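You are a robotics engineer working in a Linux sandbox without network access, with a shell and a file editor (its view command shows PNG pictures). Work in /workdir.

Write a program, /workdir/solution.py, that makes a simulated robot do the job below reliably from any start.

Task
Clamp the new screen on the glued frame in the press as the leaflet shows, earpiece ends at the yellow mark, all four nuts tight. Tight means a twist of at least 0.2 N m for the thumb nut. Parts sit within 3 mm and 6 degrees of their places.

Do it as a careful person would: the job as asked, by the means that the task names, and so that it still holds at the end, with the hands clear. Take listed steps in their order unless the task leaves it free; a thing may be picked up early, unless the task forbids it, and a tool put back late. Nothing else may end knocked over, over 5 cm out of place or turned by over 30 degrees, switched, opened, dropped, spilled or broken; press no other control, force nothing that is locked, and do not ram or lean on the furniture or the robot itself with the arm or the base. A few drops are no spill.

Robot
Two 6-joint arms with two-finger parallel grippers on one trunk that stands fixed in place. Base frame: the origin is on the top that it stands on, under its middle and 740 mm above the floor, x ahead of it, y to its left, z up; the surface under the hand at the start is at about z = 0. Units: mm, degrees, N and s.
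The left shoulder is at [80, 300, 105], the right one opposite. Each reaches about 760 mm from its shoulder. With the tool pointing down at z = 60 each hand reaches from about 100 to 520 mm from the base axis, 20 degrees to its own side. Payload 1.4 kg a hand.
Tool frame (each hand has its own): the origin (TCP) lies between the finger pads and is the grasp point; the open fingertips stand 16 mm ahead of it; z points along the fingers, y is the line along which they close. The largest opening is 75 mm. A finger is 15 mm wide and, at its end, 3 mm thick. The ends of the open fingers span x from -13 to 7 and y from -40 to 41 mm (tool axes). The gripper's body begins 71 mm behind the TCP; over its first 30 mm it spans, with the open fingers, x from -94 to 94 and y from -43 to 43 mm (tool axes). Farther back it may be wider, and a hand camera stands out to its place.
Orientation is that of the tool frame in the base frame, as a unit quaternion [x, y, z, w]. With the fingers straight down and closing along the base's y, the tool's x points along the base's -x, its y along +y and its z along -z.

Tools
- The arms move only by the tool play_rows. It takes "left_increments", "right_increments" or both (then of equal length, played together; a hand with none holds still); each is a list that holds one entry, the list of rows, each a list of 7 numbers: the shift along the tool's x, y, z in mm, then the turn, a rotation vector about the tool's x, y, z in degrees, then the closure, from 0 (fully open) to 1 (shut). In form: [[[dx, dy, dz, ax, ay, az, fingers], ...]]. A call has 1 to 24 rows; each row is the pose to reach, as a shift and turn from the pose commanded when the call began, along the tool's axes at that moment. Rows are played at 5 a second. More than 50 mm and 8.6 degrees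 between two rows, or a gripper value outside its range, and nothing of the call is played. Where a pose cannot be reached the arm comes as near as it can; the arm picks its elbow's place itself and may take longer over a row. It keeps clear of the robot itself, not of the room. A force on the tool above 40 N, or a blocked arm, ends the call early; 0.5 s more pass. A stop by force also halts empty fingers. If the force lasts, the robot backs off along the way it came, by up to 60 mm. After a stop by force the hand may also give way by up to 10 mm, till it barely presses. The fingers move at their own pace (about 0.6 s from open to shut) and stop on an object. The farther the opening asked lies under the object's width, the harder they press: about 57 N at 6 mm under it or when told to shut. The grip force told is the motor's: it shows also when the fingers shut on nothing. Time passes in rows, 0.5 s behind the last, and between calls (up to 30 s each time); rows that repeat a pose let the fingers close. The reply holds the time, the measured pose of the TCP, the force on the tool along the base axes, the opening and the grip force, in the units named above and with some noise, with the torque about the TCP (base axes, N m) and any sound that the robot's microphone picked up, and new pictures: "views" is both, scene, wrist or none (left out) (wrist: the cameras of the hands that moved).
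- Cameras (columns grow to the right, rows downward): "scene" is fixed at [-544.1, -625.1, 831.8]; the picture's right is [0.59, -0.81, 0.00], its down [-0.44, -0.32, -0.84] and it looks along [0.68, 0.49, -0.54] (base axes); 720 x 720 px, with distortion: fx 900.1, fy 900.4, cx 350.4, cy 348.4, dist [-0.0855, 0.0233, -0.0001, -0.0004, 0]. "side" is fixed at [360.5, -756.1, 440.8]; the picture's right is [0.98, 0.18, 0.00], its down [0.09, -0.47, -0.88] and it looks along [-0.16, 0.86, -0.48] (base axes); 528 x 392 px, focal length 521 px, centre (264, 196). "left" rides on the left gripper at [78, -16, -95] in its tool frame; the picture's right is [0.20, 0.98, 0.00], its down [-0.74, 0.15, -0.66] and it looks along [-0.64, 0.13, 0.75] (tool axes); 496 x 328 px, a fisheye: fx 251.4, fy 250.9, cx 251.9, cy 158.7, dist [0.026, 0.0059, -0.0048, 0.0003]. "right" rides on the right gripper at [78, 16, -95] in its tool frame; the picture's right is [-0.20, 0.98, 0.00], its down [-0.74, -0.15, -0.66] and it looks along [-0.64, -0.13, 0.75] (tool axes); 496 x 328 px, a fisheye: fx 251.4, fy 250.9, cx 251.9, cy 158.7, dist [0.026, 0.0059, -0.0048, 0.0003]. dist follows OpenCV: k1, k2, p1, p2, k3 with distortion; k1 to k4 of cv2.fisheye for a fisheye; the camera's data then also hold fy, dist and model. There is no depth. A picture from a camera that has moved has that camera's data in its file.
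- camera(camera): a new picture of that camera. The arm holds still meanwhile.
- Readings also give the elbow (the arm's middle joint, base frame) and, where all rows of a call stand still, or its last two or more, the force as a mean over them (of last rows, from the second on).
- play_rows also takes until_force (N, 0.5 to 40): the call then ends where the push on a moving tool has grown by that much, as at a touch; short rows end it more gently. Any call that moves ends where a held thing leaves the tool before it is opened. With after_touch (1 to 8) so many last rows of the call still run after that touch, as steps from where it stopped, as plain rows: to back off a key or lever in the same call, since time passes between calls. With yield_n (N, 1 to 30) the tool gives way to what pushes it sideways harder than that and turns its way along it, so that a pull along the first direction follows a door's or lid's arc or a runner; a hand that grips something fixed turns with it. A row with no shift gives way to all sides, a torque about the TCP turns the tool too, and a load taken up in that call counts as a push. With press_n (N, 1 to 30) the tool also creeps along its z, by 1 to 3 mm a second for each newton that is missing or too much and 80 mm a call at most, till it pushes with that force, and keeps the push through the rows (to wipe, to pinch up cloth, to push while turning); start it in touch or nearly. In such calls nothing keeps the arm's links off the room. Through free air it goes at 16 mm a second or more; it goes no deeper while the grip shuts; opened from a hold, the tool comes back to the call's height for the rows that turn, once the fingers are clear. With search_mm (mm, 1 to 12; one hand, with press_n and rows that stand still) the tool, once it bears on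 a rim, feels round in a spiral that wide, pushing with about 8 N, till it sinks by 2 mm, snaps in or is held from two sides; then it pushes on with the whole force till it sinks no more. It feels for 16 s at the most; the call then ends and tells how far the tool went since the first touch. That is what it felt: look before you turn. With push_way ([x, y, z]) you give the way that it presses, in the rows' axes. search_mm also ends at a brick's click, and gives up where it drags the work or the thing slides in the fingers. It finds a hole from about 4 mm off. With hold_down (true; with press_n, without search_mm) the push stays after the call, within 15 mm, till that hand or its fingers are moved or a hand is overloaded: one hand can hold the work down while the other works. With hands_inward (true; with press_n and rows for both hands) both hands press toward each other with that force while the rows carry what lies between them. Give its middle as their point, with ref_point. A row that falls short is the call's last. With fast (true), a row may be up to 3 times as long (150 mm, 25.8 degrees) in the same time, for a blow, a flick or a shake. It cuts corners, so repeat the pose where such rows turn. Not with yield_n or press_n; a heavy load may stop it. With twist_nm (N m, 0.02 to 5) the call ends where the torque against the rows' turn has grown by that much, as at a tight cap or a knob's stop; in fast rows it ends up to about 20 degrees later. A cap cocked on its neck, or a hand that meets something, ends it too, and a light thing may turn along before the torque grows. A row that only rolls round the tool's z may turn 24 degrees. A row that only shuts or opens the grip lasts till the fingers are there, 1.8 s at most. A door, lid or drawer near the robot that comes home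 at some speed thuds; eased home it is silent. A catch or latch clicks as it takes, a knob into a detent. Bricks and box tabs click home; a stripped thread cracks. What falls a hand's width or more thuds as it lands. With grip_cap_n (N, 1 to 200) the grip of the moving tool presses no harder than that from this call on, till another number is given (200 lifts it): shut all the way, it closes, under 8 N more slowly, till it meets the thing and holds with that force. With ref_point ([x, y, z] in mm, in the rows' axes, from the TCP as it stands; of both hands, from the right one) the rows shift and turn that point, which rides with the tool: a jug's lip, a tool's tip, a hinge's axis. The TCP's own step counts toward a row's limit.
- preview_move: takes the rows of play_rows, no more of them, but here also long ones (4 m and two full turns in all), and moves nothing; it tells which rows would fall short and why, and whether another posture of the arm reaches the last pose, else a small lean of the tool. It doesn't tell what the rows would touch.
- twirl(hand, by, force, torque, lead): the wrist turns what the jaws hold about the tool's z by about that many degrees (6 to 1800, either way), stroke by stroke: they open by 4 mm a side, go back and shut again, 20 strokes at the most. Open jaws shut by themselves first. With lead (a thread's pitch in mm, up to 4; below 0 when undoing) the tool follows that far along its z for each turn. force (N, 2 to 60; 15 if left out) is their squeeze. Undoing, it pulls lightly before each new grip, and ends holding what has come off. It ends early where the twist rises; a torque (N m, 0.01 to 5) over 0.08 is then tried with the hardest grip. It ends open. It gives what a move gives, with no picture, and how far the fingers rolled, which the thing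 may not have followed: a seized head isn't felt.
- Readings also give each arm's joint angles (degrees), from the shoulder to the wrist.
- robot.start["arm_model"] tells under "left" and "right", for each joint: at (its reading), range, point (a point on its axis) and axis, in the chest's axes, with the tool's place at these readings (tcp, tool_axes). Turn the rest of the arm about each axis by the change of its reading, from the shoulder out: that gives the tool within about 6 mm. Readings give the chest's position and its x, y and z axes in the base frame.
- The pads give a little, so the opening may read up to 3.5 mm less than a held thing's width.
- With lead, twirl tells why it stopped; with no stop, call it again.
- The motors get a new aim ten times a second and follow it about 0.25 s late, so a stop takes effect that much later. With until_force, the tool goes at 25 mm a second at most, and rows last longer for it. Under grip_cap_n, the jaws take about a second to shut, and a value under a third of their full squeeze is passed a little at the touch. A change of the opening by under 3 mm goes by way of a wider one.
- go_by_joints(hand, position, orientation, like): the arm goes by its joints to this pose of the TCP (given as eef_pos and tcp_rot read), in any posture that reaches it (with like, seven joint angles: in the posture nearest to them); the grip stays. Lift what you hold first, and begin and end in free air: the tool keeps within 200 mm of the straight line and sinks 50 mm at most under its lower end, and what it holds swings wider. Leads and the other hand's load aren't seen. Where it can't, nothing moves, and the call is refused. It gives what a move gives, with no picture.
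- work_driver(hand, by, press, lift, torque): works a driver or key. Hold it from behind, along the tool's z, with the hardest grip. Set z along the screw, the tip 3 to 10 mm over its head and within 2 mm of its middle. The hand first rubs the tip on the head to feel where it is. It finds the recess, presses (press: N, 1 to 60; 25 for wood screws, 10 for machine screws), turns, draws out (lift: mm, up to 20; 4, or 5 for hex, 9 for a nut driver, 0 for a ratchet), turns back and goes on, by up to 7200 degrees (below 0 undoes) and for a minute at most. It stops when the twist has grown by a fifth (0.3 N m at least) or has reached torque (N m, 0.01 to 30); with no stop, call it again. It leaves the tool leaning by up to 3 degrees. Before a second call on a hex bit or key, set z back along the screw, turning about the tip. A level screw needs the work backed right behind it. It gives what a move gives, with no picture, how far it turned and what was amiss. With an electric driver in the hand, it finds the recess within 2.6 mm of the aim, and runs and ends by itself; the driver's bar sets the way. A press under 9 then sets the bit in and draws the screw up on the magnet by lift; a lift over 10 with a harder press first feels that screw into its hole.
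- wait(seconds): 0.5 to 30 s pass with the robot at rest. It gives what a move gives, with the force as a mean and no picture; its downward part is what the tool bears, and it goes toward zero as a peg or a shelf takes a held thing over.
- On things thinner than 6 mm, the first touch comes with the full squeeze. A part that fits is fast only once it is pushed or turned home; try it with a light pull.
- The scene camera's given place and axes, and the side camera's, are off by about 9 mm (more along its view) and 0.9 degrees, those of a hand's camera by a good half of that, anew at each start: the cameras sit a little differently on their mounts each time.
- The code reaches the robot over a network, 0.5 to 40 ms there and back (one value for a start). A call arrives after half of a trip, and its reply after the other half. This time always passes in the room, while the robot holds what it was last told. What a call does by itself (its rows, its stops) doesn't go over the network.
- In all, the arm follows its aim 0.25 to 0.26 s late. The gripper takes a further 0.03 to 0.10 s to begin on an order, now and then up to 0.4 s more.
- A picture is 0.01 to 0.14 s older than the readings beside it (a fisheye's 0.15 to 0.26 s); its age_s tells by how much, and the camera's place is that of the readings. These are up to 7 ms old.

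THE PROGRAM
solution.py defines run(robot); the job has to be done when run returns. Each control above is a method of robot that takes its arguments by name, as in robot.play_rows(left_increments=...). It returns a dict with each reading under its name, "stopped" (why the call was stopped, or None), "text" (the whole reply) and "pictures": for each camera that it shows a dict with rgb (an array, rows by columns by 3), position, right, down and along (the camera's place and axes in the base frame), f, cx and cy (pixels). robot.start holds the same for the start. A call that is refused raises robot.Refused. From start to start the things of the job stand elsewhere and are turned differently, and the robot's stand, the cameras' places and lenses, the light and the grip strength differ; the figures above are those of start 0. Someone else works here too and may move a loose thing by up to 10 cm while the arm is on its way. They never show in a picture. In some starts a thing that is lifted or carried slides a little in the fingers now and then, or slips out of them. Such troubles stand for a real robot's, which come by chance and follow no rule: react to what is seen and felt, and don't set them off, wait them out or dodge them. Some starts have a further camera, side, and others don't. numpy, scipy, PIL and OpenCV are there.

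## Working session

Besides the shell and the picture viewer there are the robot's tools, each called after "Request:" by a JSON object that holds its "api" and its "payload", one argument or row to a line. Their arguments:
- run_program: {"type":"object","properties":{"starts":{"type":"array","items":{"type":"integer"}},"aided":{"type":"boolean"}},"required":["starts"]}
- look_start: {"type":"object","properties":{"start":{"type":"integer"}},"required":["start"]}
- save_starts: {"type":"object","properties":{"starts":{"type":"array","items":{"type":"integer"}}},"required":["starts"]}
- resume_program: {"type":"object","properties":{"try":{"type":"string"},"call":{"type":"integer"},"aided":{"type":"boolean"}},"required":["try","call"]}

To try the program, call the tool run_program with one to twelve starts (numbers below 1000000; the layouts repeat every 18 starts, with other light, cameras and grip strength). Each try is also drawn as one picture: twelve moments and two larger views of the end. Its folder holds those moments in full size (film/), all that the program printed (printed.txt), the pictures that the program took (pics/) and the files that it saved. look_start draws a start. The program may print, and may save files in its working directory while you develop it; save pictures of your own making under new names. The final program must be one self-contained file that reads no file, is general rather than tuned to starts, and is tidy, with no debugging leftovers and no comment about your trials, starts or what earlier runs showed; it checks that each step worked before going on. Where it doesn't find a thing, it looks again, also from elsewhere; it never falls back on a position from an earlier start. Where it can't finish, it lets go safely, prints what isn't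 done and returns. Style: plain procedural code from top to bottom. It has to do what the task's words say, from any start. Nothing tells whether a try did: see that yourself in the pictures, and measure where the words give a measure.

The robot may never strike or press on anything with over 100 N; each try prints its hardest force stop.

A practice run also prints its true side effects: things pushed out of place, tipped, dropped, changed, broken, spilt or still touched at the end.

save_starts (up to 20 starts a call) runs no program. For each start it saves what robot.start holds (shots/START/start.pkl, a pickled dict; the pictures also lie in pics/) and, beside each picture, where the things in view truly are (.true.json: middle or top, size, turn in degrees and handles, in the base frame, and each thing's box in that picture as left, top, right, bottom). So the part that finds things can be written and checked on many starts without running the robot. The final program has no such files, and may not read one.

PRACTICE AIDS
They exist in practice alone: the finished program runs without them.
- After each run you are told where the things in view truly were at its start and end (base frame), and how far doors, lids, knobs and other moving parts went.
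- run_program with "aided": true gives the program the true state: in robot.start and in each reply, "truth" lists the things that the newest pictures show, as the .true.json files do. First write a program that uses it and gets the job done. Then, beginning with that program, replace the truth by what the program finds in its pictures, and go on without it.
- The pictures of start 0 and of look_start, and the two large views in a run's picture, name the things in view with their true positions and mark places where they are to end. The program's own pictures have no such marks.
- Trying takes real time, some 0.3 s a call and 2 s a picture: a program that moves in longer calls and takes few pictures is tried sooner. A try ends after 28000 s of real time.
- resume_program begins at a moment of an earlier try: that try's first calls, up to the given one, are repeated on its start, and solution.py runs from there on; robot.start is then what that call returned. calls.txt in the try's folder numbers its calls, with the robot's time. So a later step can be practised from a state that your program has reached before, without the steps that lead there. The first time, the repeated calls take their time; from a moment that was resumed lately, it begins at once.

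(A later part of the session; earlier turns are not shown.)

View /workdir/v/m0.png

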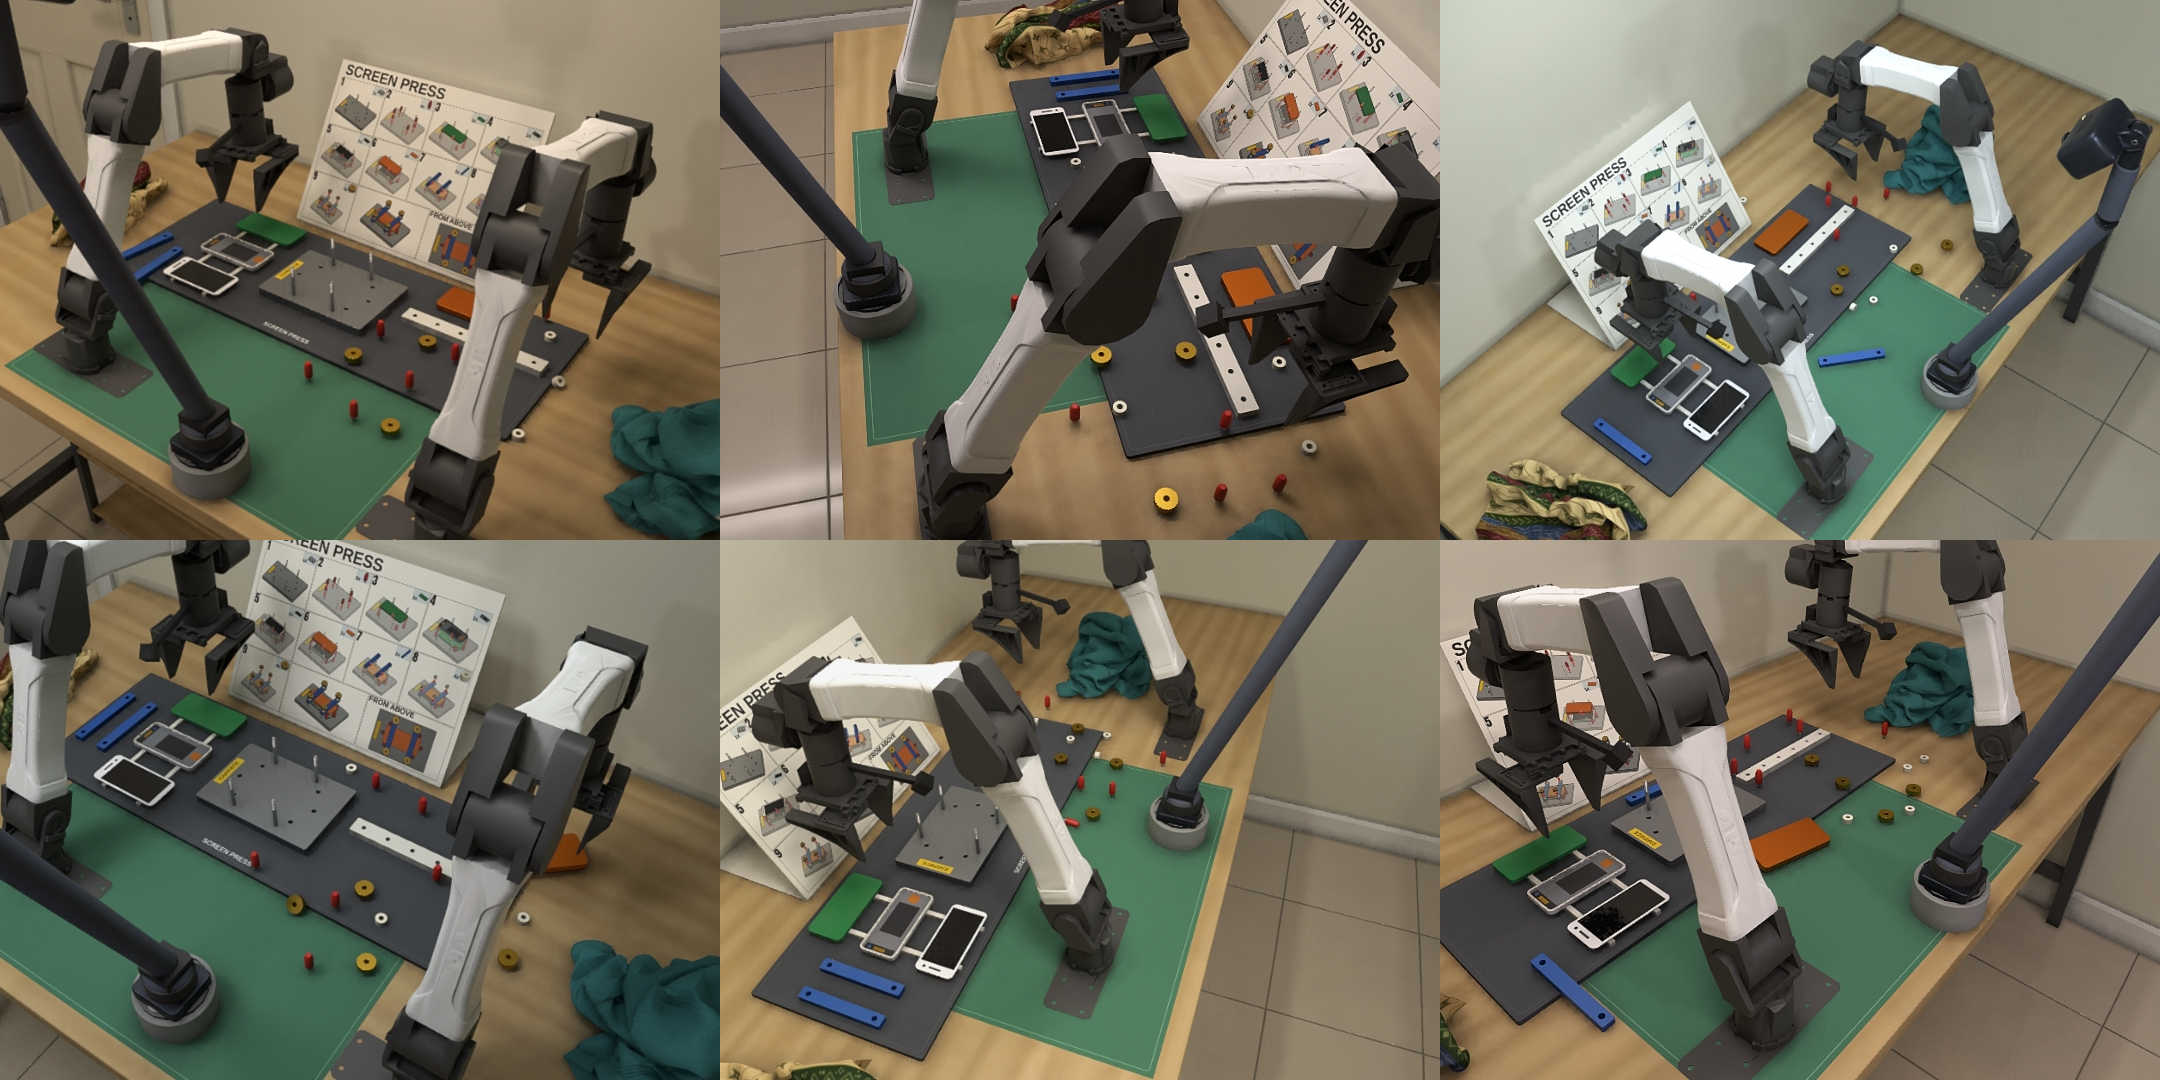

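View /workdir/v/m1.png

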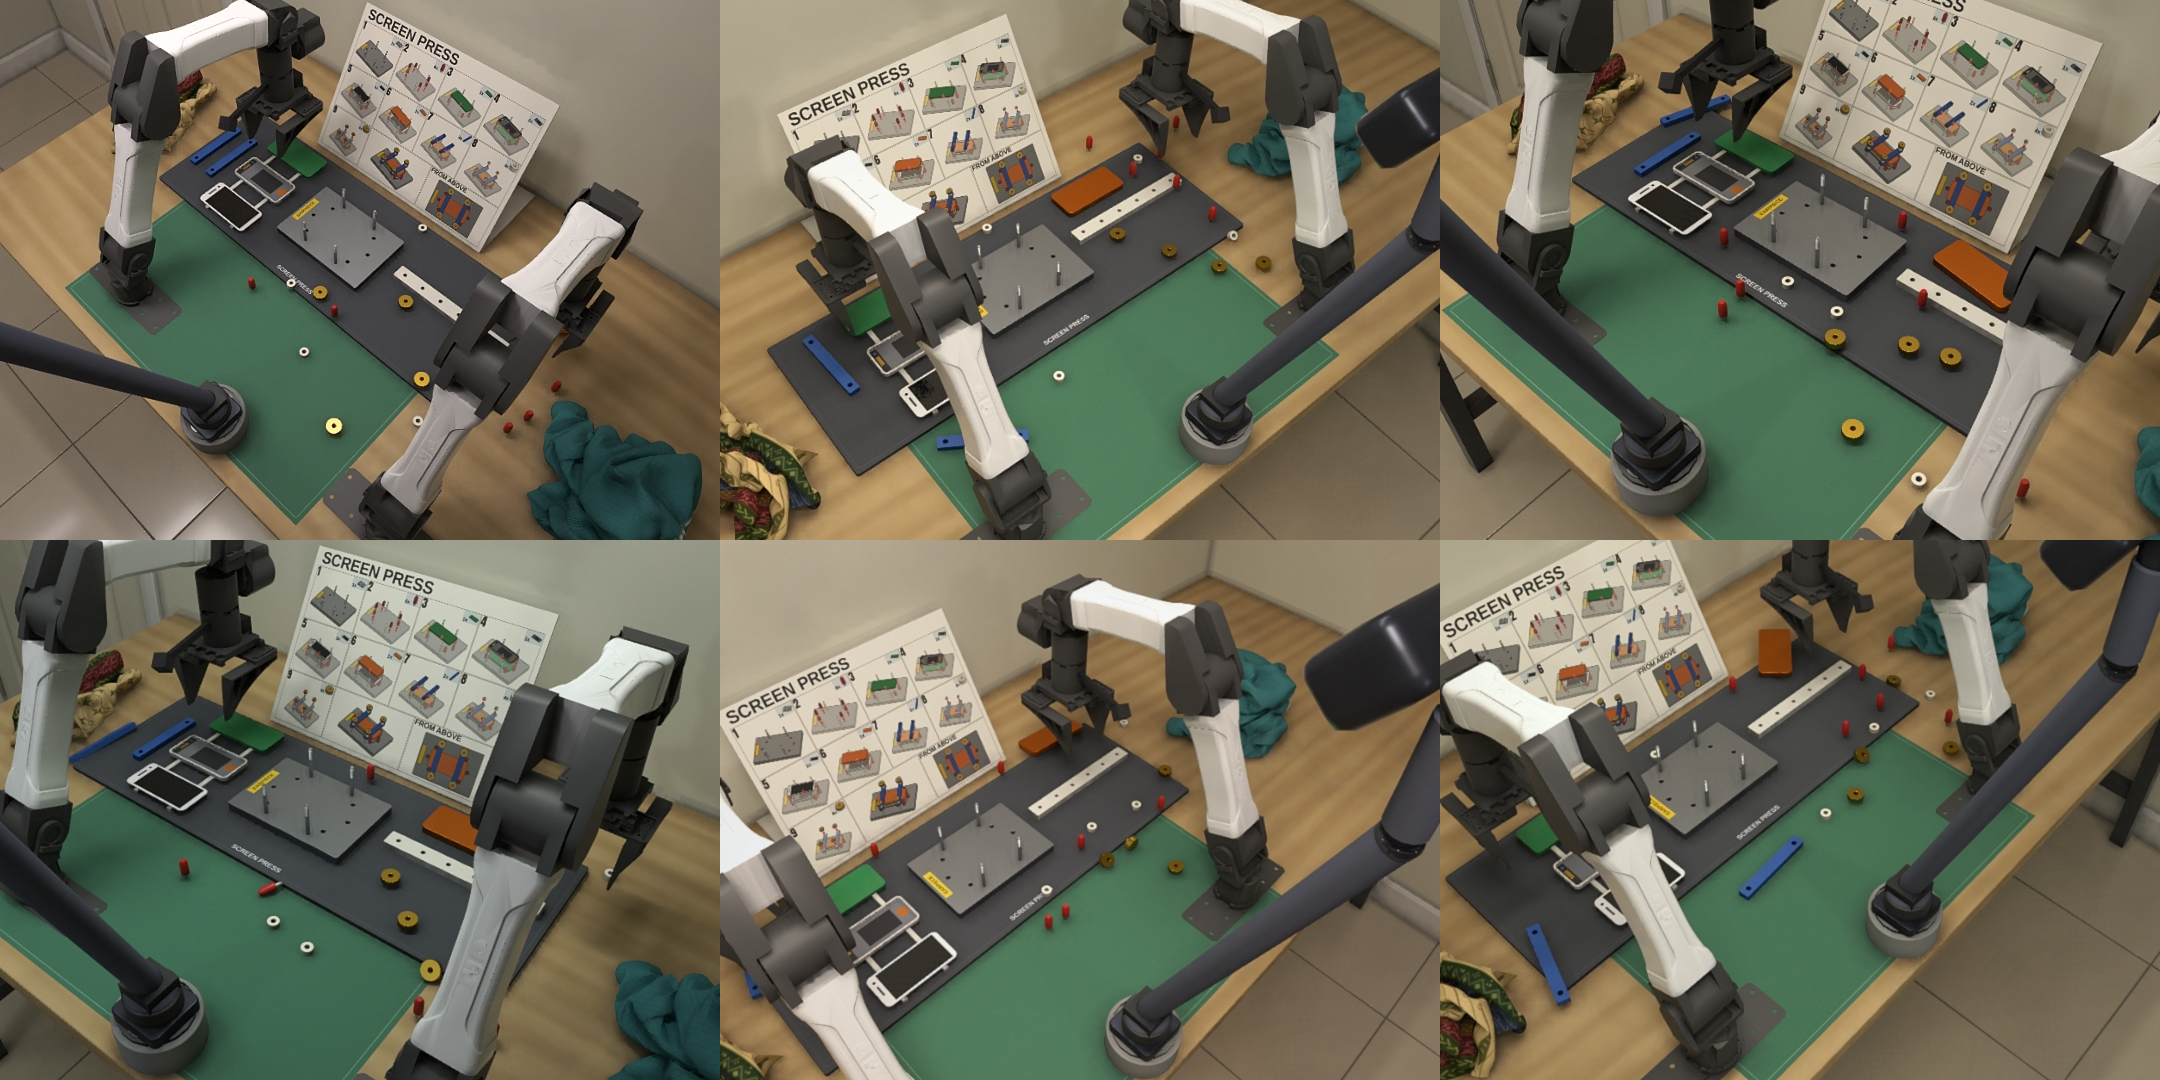

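View /workdir/v/m2.png

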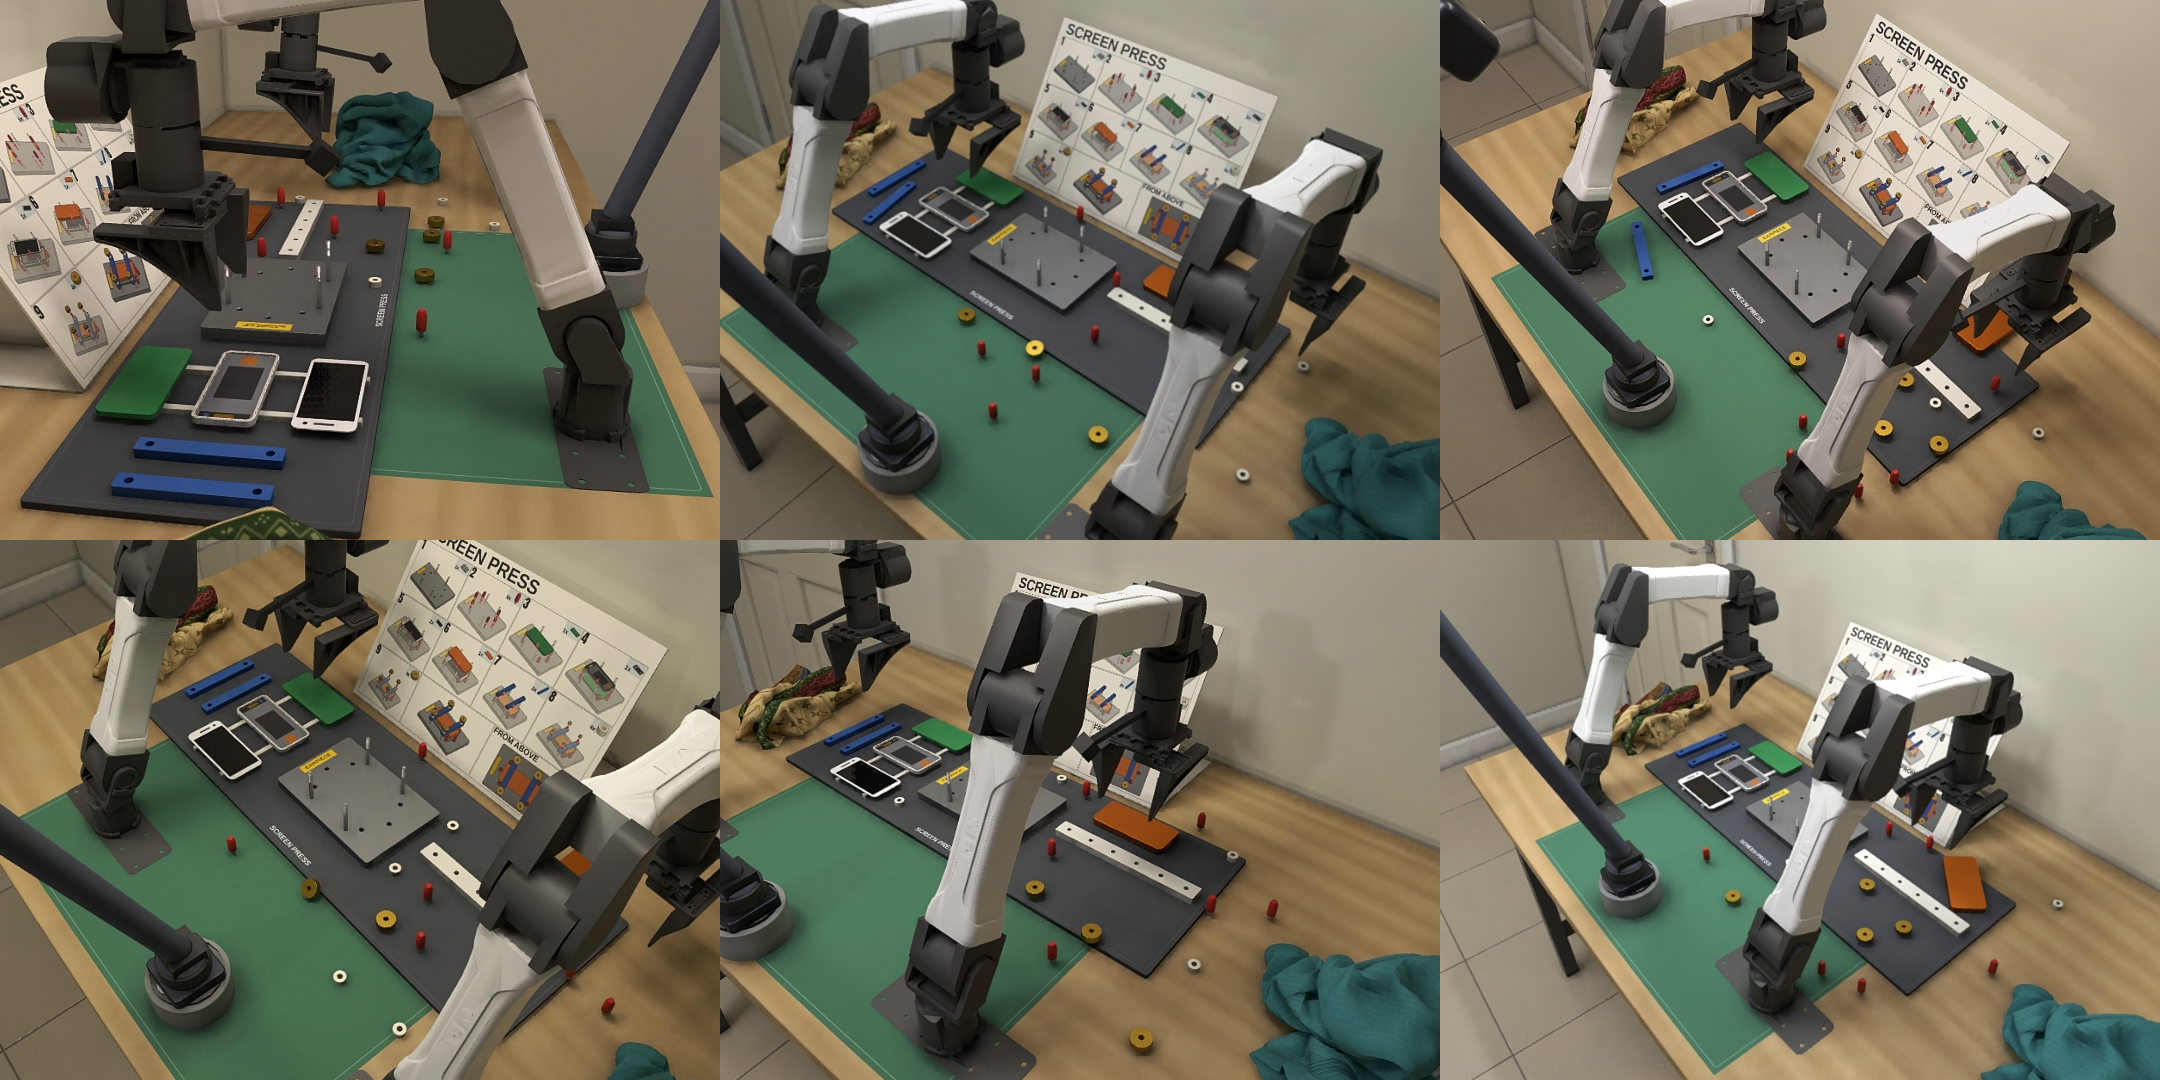

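```bash
cd /workdir; python3 - <<'E'
import json,glob
for s in range(5,18):
    th={}
    for f in glob.glob(f'/workdir/shots/{s}/pics/*.true.json'):
        for t in json.load(open(f))['things']:
            th[(t['name'],tuple(t['centre']))]=t
    print('start',s)
    for nm in sorted(set(k[0] for k in th)):
        print('  ',nm, '; '.join(f"{int(t['centre'][0])},{int(t['centre'][1])},{int(t['centre'][2])}"+(f" y{int(t['yaw'])}" if nm not in('stop peg','nylon spacer') else '')+(f" T{t['tilt']}" if t['tilt'] else '') for k,t in sorted(th.items()) if k[0]==nm))
E
```

```text
start 5
   bed pad 480,305,18 y-90
   clamp bar 245,417,12 y92 T6; 488,74,13 y173
   glued frame 390,305,19 y-90
   new screen 300,305,17 y-90
   nylon spacer 153,-157,5; 214,-69,5; 219,-319,5; 225,-269,5
   pressure plate 238,49,12 y78 T8
   stop peg 322,-343,17; 375,-40,25; 429,-37,25; 441,-228,25; 471,-114,25; 484,-249,25
start 6
   bed pad 480,305,18 y-90
   clamp bar 390,405,13 y-90; 390,455,13 y-90
   glued frame 390,305,19 y-90
   new screen 300,305,17 y-90
   nylon spacer 180,-15,5; 215,-231,5; 257,94,13; 511,0,13
   pressure plate 494,-269,14 y-44
   stop peg 208,143,17; 263,-6,25; 297,-343,17; 334,-356,17; 375,-191,25; 406,-362,17
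start 7
   bed pad 480,255,18 y-90
   clamp bar 194,263,5 y147; 434,368,13 y94
   glued frame 390,255,19 y-90
   new screen 300,255,17 y-90
   nylon spacer 211,113,5; 248,-293,9 T42; 487,-292,13; 515,24,13
   pressure plate 478,-165,14 y-90
   stop peg 295,-288,25; 389,-293,26 T1; 461,-255,25; 464,-326,25; 513,-412,17; 570,-246,17
start 8
   bed pad 480,305,18 y-90
   clamp bar 390,405,13 y-90; 502,457,13 y75
   glued frame 390,305,19 y-90
   new screen 300,305,17 y-90
   nylon spacer 172,-216,5; 299,-3,13; 299,79,13; 574,-180,5
   pressure plate 474,-106,14 y-100
   stop peg 205,107,17; 227,-309,17; 246,114,17; 297,192,25; 378,-78,25; 483,27,25
start 9
   bed pad 480,305,18 y-90
   clamp bar 323,484,12 y-97 T27; 390,405,13 y-90
   glued frame 390,305,19 y-90
   new screen 300,305,17 y-90
   nylon spacer 189,-54,5; 197,6,5; 501,-212,13; 530,-308,5
   pressure plate 478,-115,14 y-90
   stop peg 189,-214,17; 191,156,17; 210,-297,17; 239,47,8 T98; 499,68,25; 605,-146,17
start 10
   bed pad 480,155,18 y-90
   clamp bar 390,255,13 y-90; 479,321,13 y75
   glued frame 390,155,19 y-90
   new screen 300,155,17 y-90
   nylon spacer 268,-80,13; 293,-323,13; 312,-229,13; 468,-487,5
   pressure plate 536,-347,12 y85 T11
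   stop peg 216,-71,17; 220,-39,17; 258,-347,25; 293,-183,25; 517,71,25; 522,-207,25
start 11
   bed pad 480,205,18 y-90
   clamp bar 199,47,5 y5; 299,367,13 y-109
   glued frame 390,205,19 y-90
   new screen 300,205,17 y-90
   nylon spacer 209,-81,5; 255,-408,5; 269,-271,13; 482,14,13
   pressure plate 520,-302,14 y134
   stop peg 192,-371,17; 293,-315,25; 293,-226,25; 364,-355,25; 383,-461,17; 503,-180,25
start 12
   bed pad 480,305,18 y-90
   clamp bar 390,405,13 y-90; 390,455,13 y-90
   glued frame 390,305,19 y-90
   new screen 300,305,17 y-90
   nylon spacer 126,-214,5; 205,-323,5; 284,35,13; 433,-279,13
   pressure plate 497,-161,14 y88
   stop peg 196,-104,17; 223,148,17; 300,-253,25; 356,-122,25; 439,-23,25; 457,-245,25
start 13
   bed pad 480,305,18 y-90
   clamp bar 333,408,13 y101; 390,455,13 y-90
   glued frame 390,305,19 y-90
   new screen 300,305,17 y-90
   nylon spacer 257,-347,5; 369,-273,13; 470,-326,5; 511,-238,13
   pressure plate 478,-115,14 y-90
   stop peg 122,-45,17; 190,42,17; 206,-47,17; 311,-68,25; 420,-26,26 T2; 514,122,25
start 14
   bed pad 430,255,18 y-90
   clamp bar 152,252,5 y-22; 309,347,13 y-94
   glued frame 340,255,19 y-90
   new screen 250,255,17 y-90
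   nylon spacer 156,62,5; 286,-164,13; 325,-263,13; 411,-384,5
   pressure plate 495,-208,12 y4 T6
   stop peg 108,-210,17; 147,-304,17; 154,-177,17; 198,-318,17; 282,-104,25; 410,-296,25
start 15
   bed pad 430,305,18 y-90
   clamp bar 340,405,13 y-90; 340,455,13 y-90
   glued frame 340,305,19 y-90
   new screen 250,305,17 y-90
   nylon spacer 145,-100,5; 155,-196,5; 300,-26,13; 410,-23,13
   pressure plate 476,-189,14 y2 T7
   stop peg 155,144,17; 245,-133,25; 301,-87,25; 354,-278,25; 355,-336,17; 470,103,25
start 16
   bed pad 480,155,18 y-90
   clamp bar 390,255,13 y-90; 390,305,13 y-90
   glued frame 390,155,19 y-90
   new screen 300,155,17 y-90
   nylon spacer 294,60,13; 306,-465,5; 508,-98,13; 511,-412,13
   pressure plate 478,-265,14 y-90
   stop peg 206,-325,17; 347,-209,25; 398,-437,17; 442,-504,17; 495,-159,25; 549,-339,17
start 17
   bed pad 430,155,18 y-90
   clamp bar 340,255,13 y-90; 340,305,13 y-90
   glued frame 340,155,19 y-90
   new screen 250,155,17 y-90
   nylon spacer 247,-117,13; 458,5,13; 526,-475,5
   pressure plate 438,-345,14 y-134
   stop peg 136,-323,17; 143,-10,17; 158,-382,17; 328,-485,17; 434,-175,25; 461,-249,25
   thumb nut 125,-116,7 y35
```

Request:
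{"api": "look_start", "payload": {
  "start": 3
}}

```text
t: 0.0
left_eef_pos: [396.1, 296.2, 122.4]
left_tcp_rot: [-0.001, 1.0, -0.004, -0.004]
left_ft_force: [0.8, -0.6, -0.6]
left_ft_torque: [0.04, -0.01, 0.0]
left_gripper_width: 75.1
left_grasp_force: 0.1
left_joint angles: [0.4, 24.8, 0.0, 75.0, 80.7, 89.6, 0.5]
left_elbow: [188.6, 295.8, 344.0]
right_eef_pos: [393.3, -295.7, 126.3]
right_tcp_rot: [0.003, 1.0, 0.003, -0.013]
right_ft_force: [-0.3, 0.4, -0.5]
right_ft_torque: [-0.03, -0.01, 0.01]
right_gripper_width: 74.9
right_grasp_force: 0.0
right_joint angles: [0.5, 25.2, 0.0, 73.7, 82.6, 89.7, 0.9]
right_elbow: [190.3, -298.5, 342.4]
chest position: [0.1, -0.0, 105.2]
chest axes: [[1.0, 0.0, 0.0], [0.0, 1.0, 0.0], [0.0, 0.0, 1.0]]
pictures: runs/002_start3/pics/000_scene.png, runs/002_start3/pics/000_right.png, runs/002_start3/pics/000_left.png, runs/002_start3/pics/000_side.png
```

View /workdir/runs/002_start3/pics/000_scene.png

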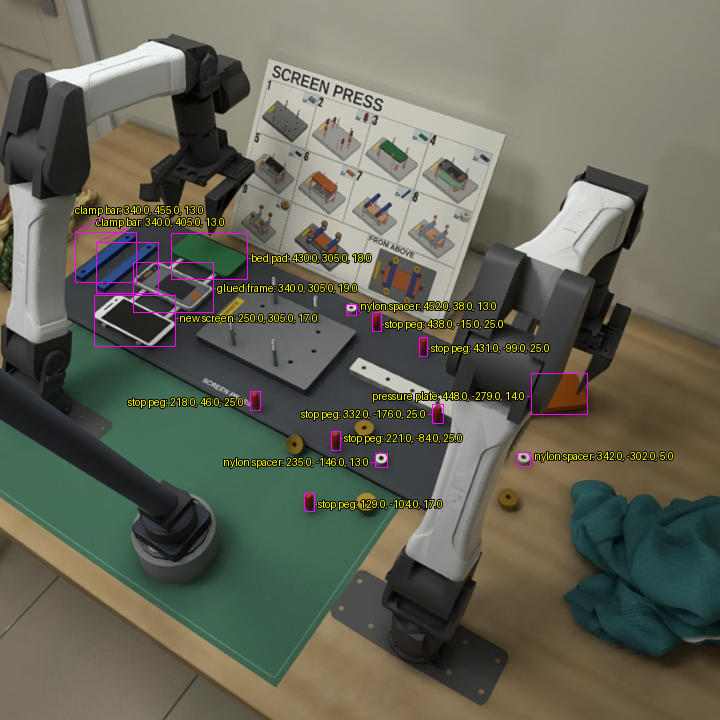

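```bash
cd /workdir; python3 -c "
import cv2, numpy as np
a=cv2.imread('shots/8/pics/000_scene.png')[40:350,330:680]
cv2.imwrite('v/a.png',cv2.resize(a,None,fx=4,fy=4,interpolation=cv2.INTER_CUBIC))
a=cv2.imread('shots/12/pics/000_scene.png')[250:620,0:480]
cv2.imwrite('v/b.png',cv2.resize(a,None,fx=3.5,fy=3.5,interpolation=cv2.INTER_CUBIC))
"; ls runs runs/*
```

```text
runs:
002_start3

runs/002_start3:
pics
```

View /workdir/v/a.png

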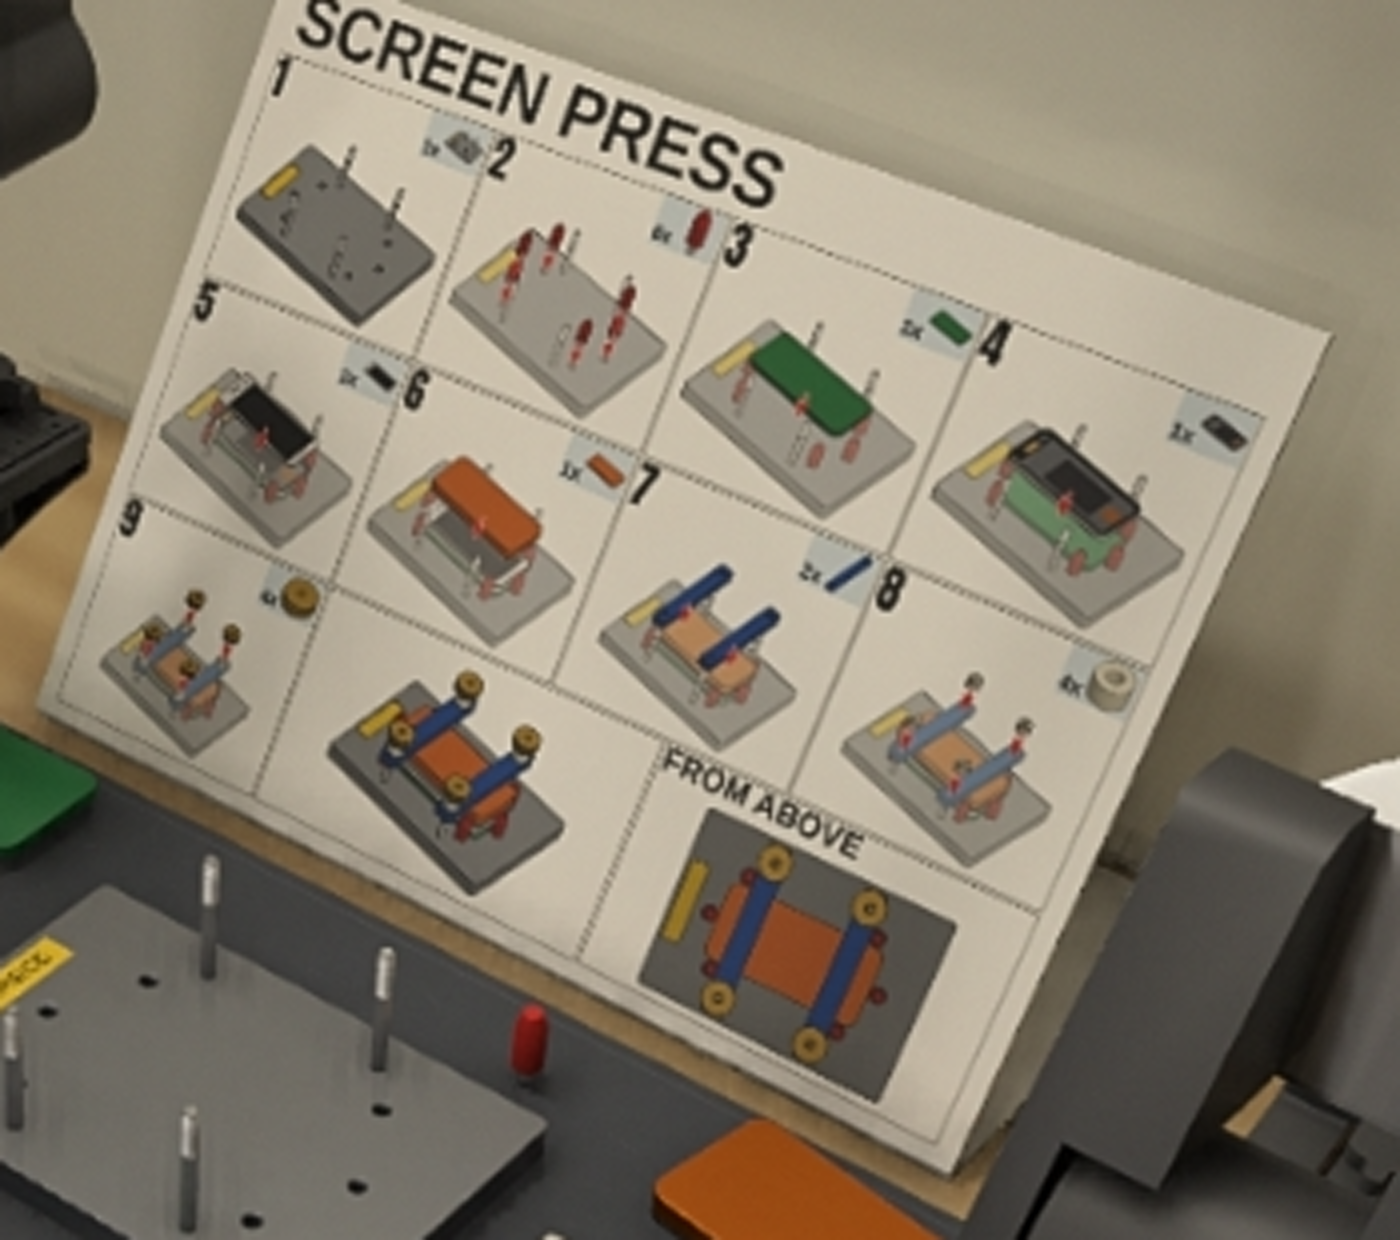

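View /workdir/v/b.png

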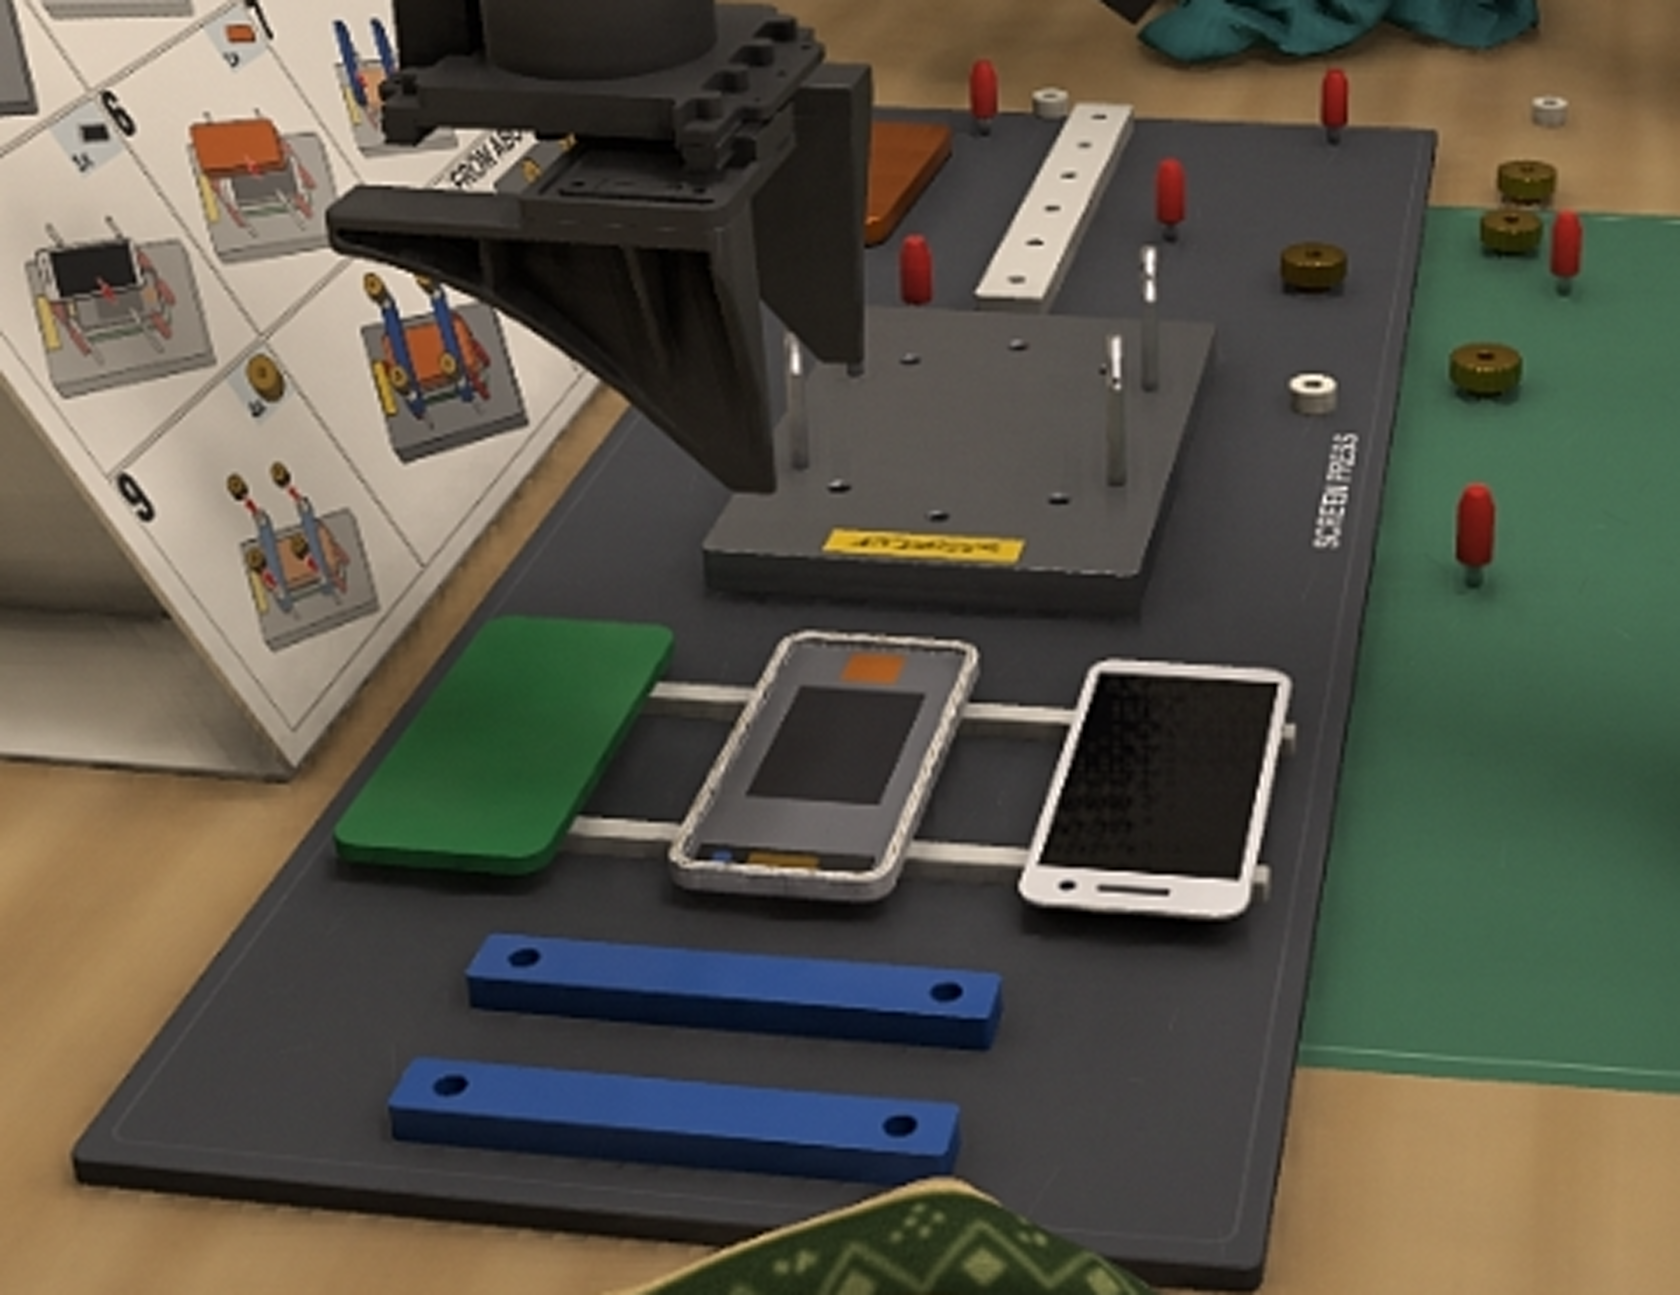

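```bash
cd /workdir; cat > explore_lib.py <<'E'
import numpy as np, pickle, time, cv2
from scipy.spatial.transform import Rotation as Rot
LOG=[]
def pose(r,h):
    T=np.eye(4); T[:3,:3]=Rot.from_quat(r[h+'_tcp_rot']).as_matrix(); T[:3,3]=r[h+'_eef_pos']; return T
def mk(p,yaw=0,tilt=0):
    T=np.eye(4); T[:3,:3]=Rot.from_euler('z',yaw,degrees=True).as_matrix()@Rot.from_euler('y',180-tilt,degrees=True).as_matrix(); T[:3,3]=p; return T
def rows(A,B,g,step=30,ang=8,hold=2):
    D=np.linalg.inv(A)@B; rv=Rot.from_matrix(D[:3,:3]).as_rotvec(degrees=True); d=D[:3,3]
    n=int(max(1,np.ceil(np.linalg.norm(d)/step),np.ceil(np.linalg.norm(rv)/ang)))
    return [[*map(float,d*i/n),*map(float,rv*i/n),g] for i in list(range(1,n+1))+[n]*hold]
def log(tag,r,**k):
    LOG.append(dict(tag=tag,r=r,**k)); return r
def dump():
    pickle.dump(LOG,open('log.pkl','wb'))
E
cat explore_lib.py > solution.py; cat >> solution.py <<'E'
def run(robot):
    r=log('start',robot.start)
    print(r.keys()); print(r.get('truth'))
    h='left'
    t0=time.time()
    T=mk([390,230,150],0)
    r=robot.go_by_joints(hand=h,position=list(T[:3,3]),orientation=list(Rot.from_matrix(T[:3,:3]).as_quat()))
    print(r['text'],time.time()-t0); log('gbj',r,cmd=T)
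    cmd=T
    for p,yaw,tilt in [([390,90,150],-30,0),([390,90,100],-30,0),([390,90,100],-90,0),([390,90,100],0,0),([390,90,100],30,0),([420,100,110],-30,25),([350,120,110],-30,-20),([450,90,180],-10,45),([390,305,80],0,0),([300,305,80],0,0)]:
        T=mk(p,yaw,tilt); t0=time.time()
        r=robot.play_rows(left_increments=[rows(cmd,T,0)],views='wrist'); cmd=T
        log('mv',r,cmd=T)
        print(p,yaw,tilt,time.time()-t0); print(r['text'])
    print(r['truth'])
    for g in (0.3,0.6,1.0):
        r=robot.play_rows(left_increments=[[[0,0,0,0,0,0,g]]*5],views='wrist'); log('grip',r,cmd=T); print(r['text'])
    print(robot.preview_move(left_increments=[[[-300,0,0,0,0,0,1]]]))
    dump()
E
```

```text
(no output)
```

Request:
{"api": "run_program", "payload": {
  "starts": [0],
  "aided": true
}}

```text
start 0: the program ran to its end; ended at 28 s after 15 calls; force stops 0; side effects: none; picture: runs/003_start0/film.png
truly, at the start (base frame, mm): bed pad middle [480.0, 305.0, 18.0], turned -90.0 degrees; glued frame middle [390.0, 305.0, 19.0], turned -90.0 degrees; new screen middle [300.0, 305.0, 17.0], turned -90.0 degrees; pressure plate middle [478.0, -115.0, 14.0], turned -90.0 degrees; stop peg middle [337.0, -28.0, 25.0], turned -160.0 degrees; stop peg middle [351.0, -147.0, 25.0], turned -113.0 degrees; stop peg middle [208.0, 7.0, 17.0], turned 147.0 degrees; stop peg middle [517.0, -210.0, 25.0], turned 161.0 degrees; stop peg middle [178.0, -93.0, 17.0], turned 60.0 degrees; stop peg middle [263.0, -126.0, 25.0], turned 108.0 degrees; clamp bar middle [280.0, 395.0, 13.0], turned -88.0 degrees; clamp bar middle [307.0, 456.0, 13.0], turned 80.0 degrees; nylon spacer middle [480.0, -235.0, 13.0], turned -45.0 degrees; nylon spacer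 middle [273.0, -289.0, 5.0], turned 43.0 degrees; nylon spacer middle [269.0, -231.0, 13.0], turned -145.0 degrees; nylon spacer middle [398.0, -288.0, 8.0], turned -1.0 degrees
truly, at the end (base frame, mm): bed pad middle [480.0, 305.0, 18.0], turned -90.0 degrees; glued frame middle [390.0, 305.0, 19.0], turned -90.0 degrees; new screen middle [300.0, 305.0, 17.0], turned -90.0 degrees; pressure plate middle [478.0, -115.0, 14.0], turned -90.0 degrees; stop peg middle [337.0, -28.0, 25.0], turned -160.0 degrees; stop peg middle [351.0, -147.0, 25.0], turned -113.0 degrees; stop peg middle [208.0, 7.0, 17.0], turned 147.0 degrees; stop peg middle [517.0, -210.0, 25.0], turned 161.0 degrees; stop peg middle [178.0, -93.0, 17.0], turned 60.0 degrees; stop peg middle [263.0, -126.0, 25.0], turned 108.0 degrees; clamp bar middle [280.0, 395.0, 13.0], turned -88.0 degrees; clamp bar middle [307.0, 456.0, 13.0], turned 80.0 degrees; nylon spacer middle [480.0, -235.0, 13.0], turned -45.0 degrees; nylon spacer middle [273.0, -289.0, 5.0], turned 43.0 degrees; nylon spacer middle [269.0, -231.0, 13.0], turned -145.0 degrees; nylon spacer middle [398.0, -288.0, 8.0], turned -1.0 degrees
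-7.0, 2.0] degrees about the base axes)', 'left hand would fall short': 'row 1 (row 1: joint 4 at its end (1 is at the shoulder); short by 32.0 mm and 0.0 degrees; no clear posture reaches the last pose from here; it does with the tool turned by [13.0, -7.0, 2.0] degrees about the base axes)', 'truth': [{'name': 'bed pad', 'centre': [480.0, 305.0, 18.0], 'size': [124.0, 58.0, 6.0], 'yaw': -90.0, 'tilt': 0, 'foot_top_z': [15.0, 21.0]}, {'name': 'glued frame', 'centre': [390.0, 305.0, 19.0], 'size': [124.0, 58.0, 7.0], 'yaw': -90.0, 'tilt': 0, 'foot_top_z': [15.0, 22.0]}, {'name': 'new screen', 'centre': [300.0, 305.0, 17.0], 'size': [124.0, 58.0, 4.0], 'yaw': -90.0, 'tilt': 0, 'foot_top_z': [15.0, 19.0]}, {'name': 'pressure plate', 'centre': [478.0, -115.0, 14.0], 'size': [124.0, 58.0, 12.0], 'yaw': -90.0, 'tilt': 0, 'foot_top_z': [8.0, 20.0]}, {'name': 'stop peg', 'centre': [337.0, -28.0, 25.0], 'size': [12.0, 12.0, 34.0], 'yaw': -160.0, 'tilt': 0, 'foot_top_z': [8.0, 42.0]}, {'name': 'stop peg', 'centre': [351.0, -147.0, 25.0], 'size': [12.0, 12.0, 34.0], 'yaw': -113.0, 'tilt': 0, 'foot_top_z': [8.0, 42.0]}, {'name': 'stop peg', 'centre': [208.0, 7.0, 17.0], 'size': [12.0, 12.0, 34.0], 'yaw': 147.0, 'tilt': 0, 'foot_top_z': [0.0, 34.0]}, {'name': 'stop peg', 'centre': [517.0, -210.0, 25.0], 'size': [12.0, 12.0, 34.0], 'yaw': 161.0, 'tilt': 0, 'foot_top_z': [8.0, 42.0]}, {'name': 'stop peg', 'centre': [178.0, -93.0, 17.0], 'size': [12.0, 12.0, 34.0], 'yaw': 60.0, 'tilt': 0, 'foot_top_z': [0.0, 34.0]}, {'name': 'stop peg', 'centre': [263.0, -126.0, 25.0], 'size': [12.0, 12.0, 34.0], 'yaw': 108.0, 'tilt': 0, 'foot_top_z': [8.0, 42.0]}, {'name': 'clamp bar', 'centre': [280.0, 395.0, 13.0], 'size': [18.0, 128.0, 10.0], 'yaw': -88.0, 'tilt': 0, 'foot_top_z': [8.0, 18.0]}, {'name':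 'clamp bar', 'centre': [307.0, 456.0, 13.0], 'size': [18.0, 128.0, 10.0], 'yaw': 80.0, 'tilt': 0, 'foot_top_z': [8.0, 18.0]}, {'name': 'nylon spacer', 'centre': [480.0, -235.0, 13.0], 'size': [16.0, 16.0, 9.0], 'yaw': -45.0, 'tilt': 0, 'foot_top_z': [8.0, 17.0]}, {'name': 'nylon spacer', 'centre': [273.0, -289.0, 5.0], 'size': [16.0, 16.0, 9.0], 'yaw': 43.0, 'tilt': 0, 'foot_top_z': [0.0, 9.0]}, {'name': 'nylon spacer', 'centre': [269.0, -231.0, 13.0], 'size': [16.0, 16.0, 9.0], 'yaw': -145.0, 'tilt': 0, 'foot_top_z': [8.0, 17.0]}, {'name': 'nylon spacer', 'centre': [398.0, -288.0, 8.0], 'size': [16.0, 16.0, 9.0], 'yaw': -1.0, 'tilt': 43, 'foot_top_z': [-2.0, 19.0]}], 'pictures': {}}
```

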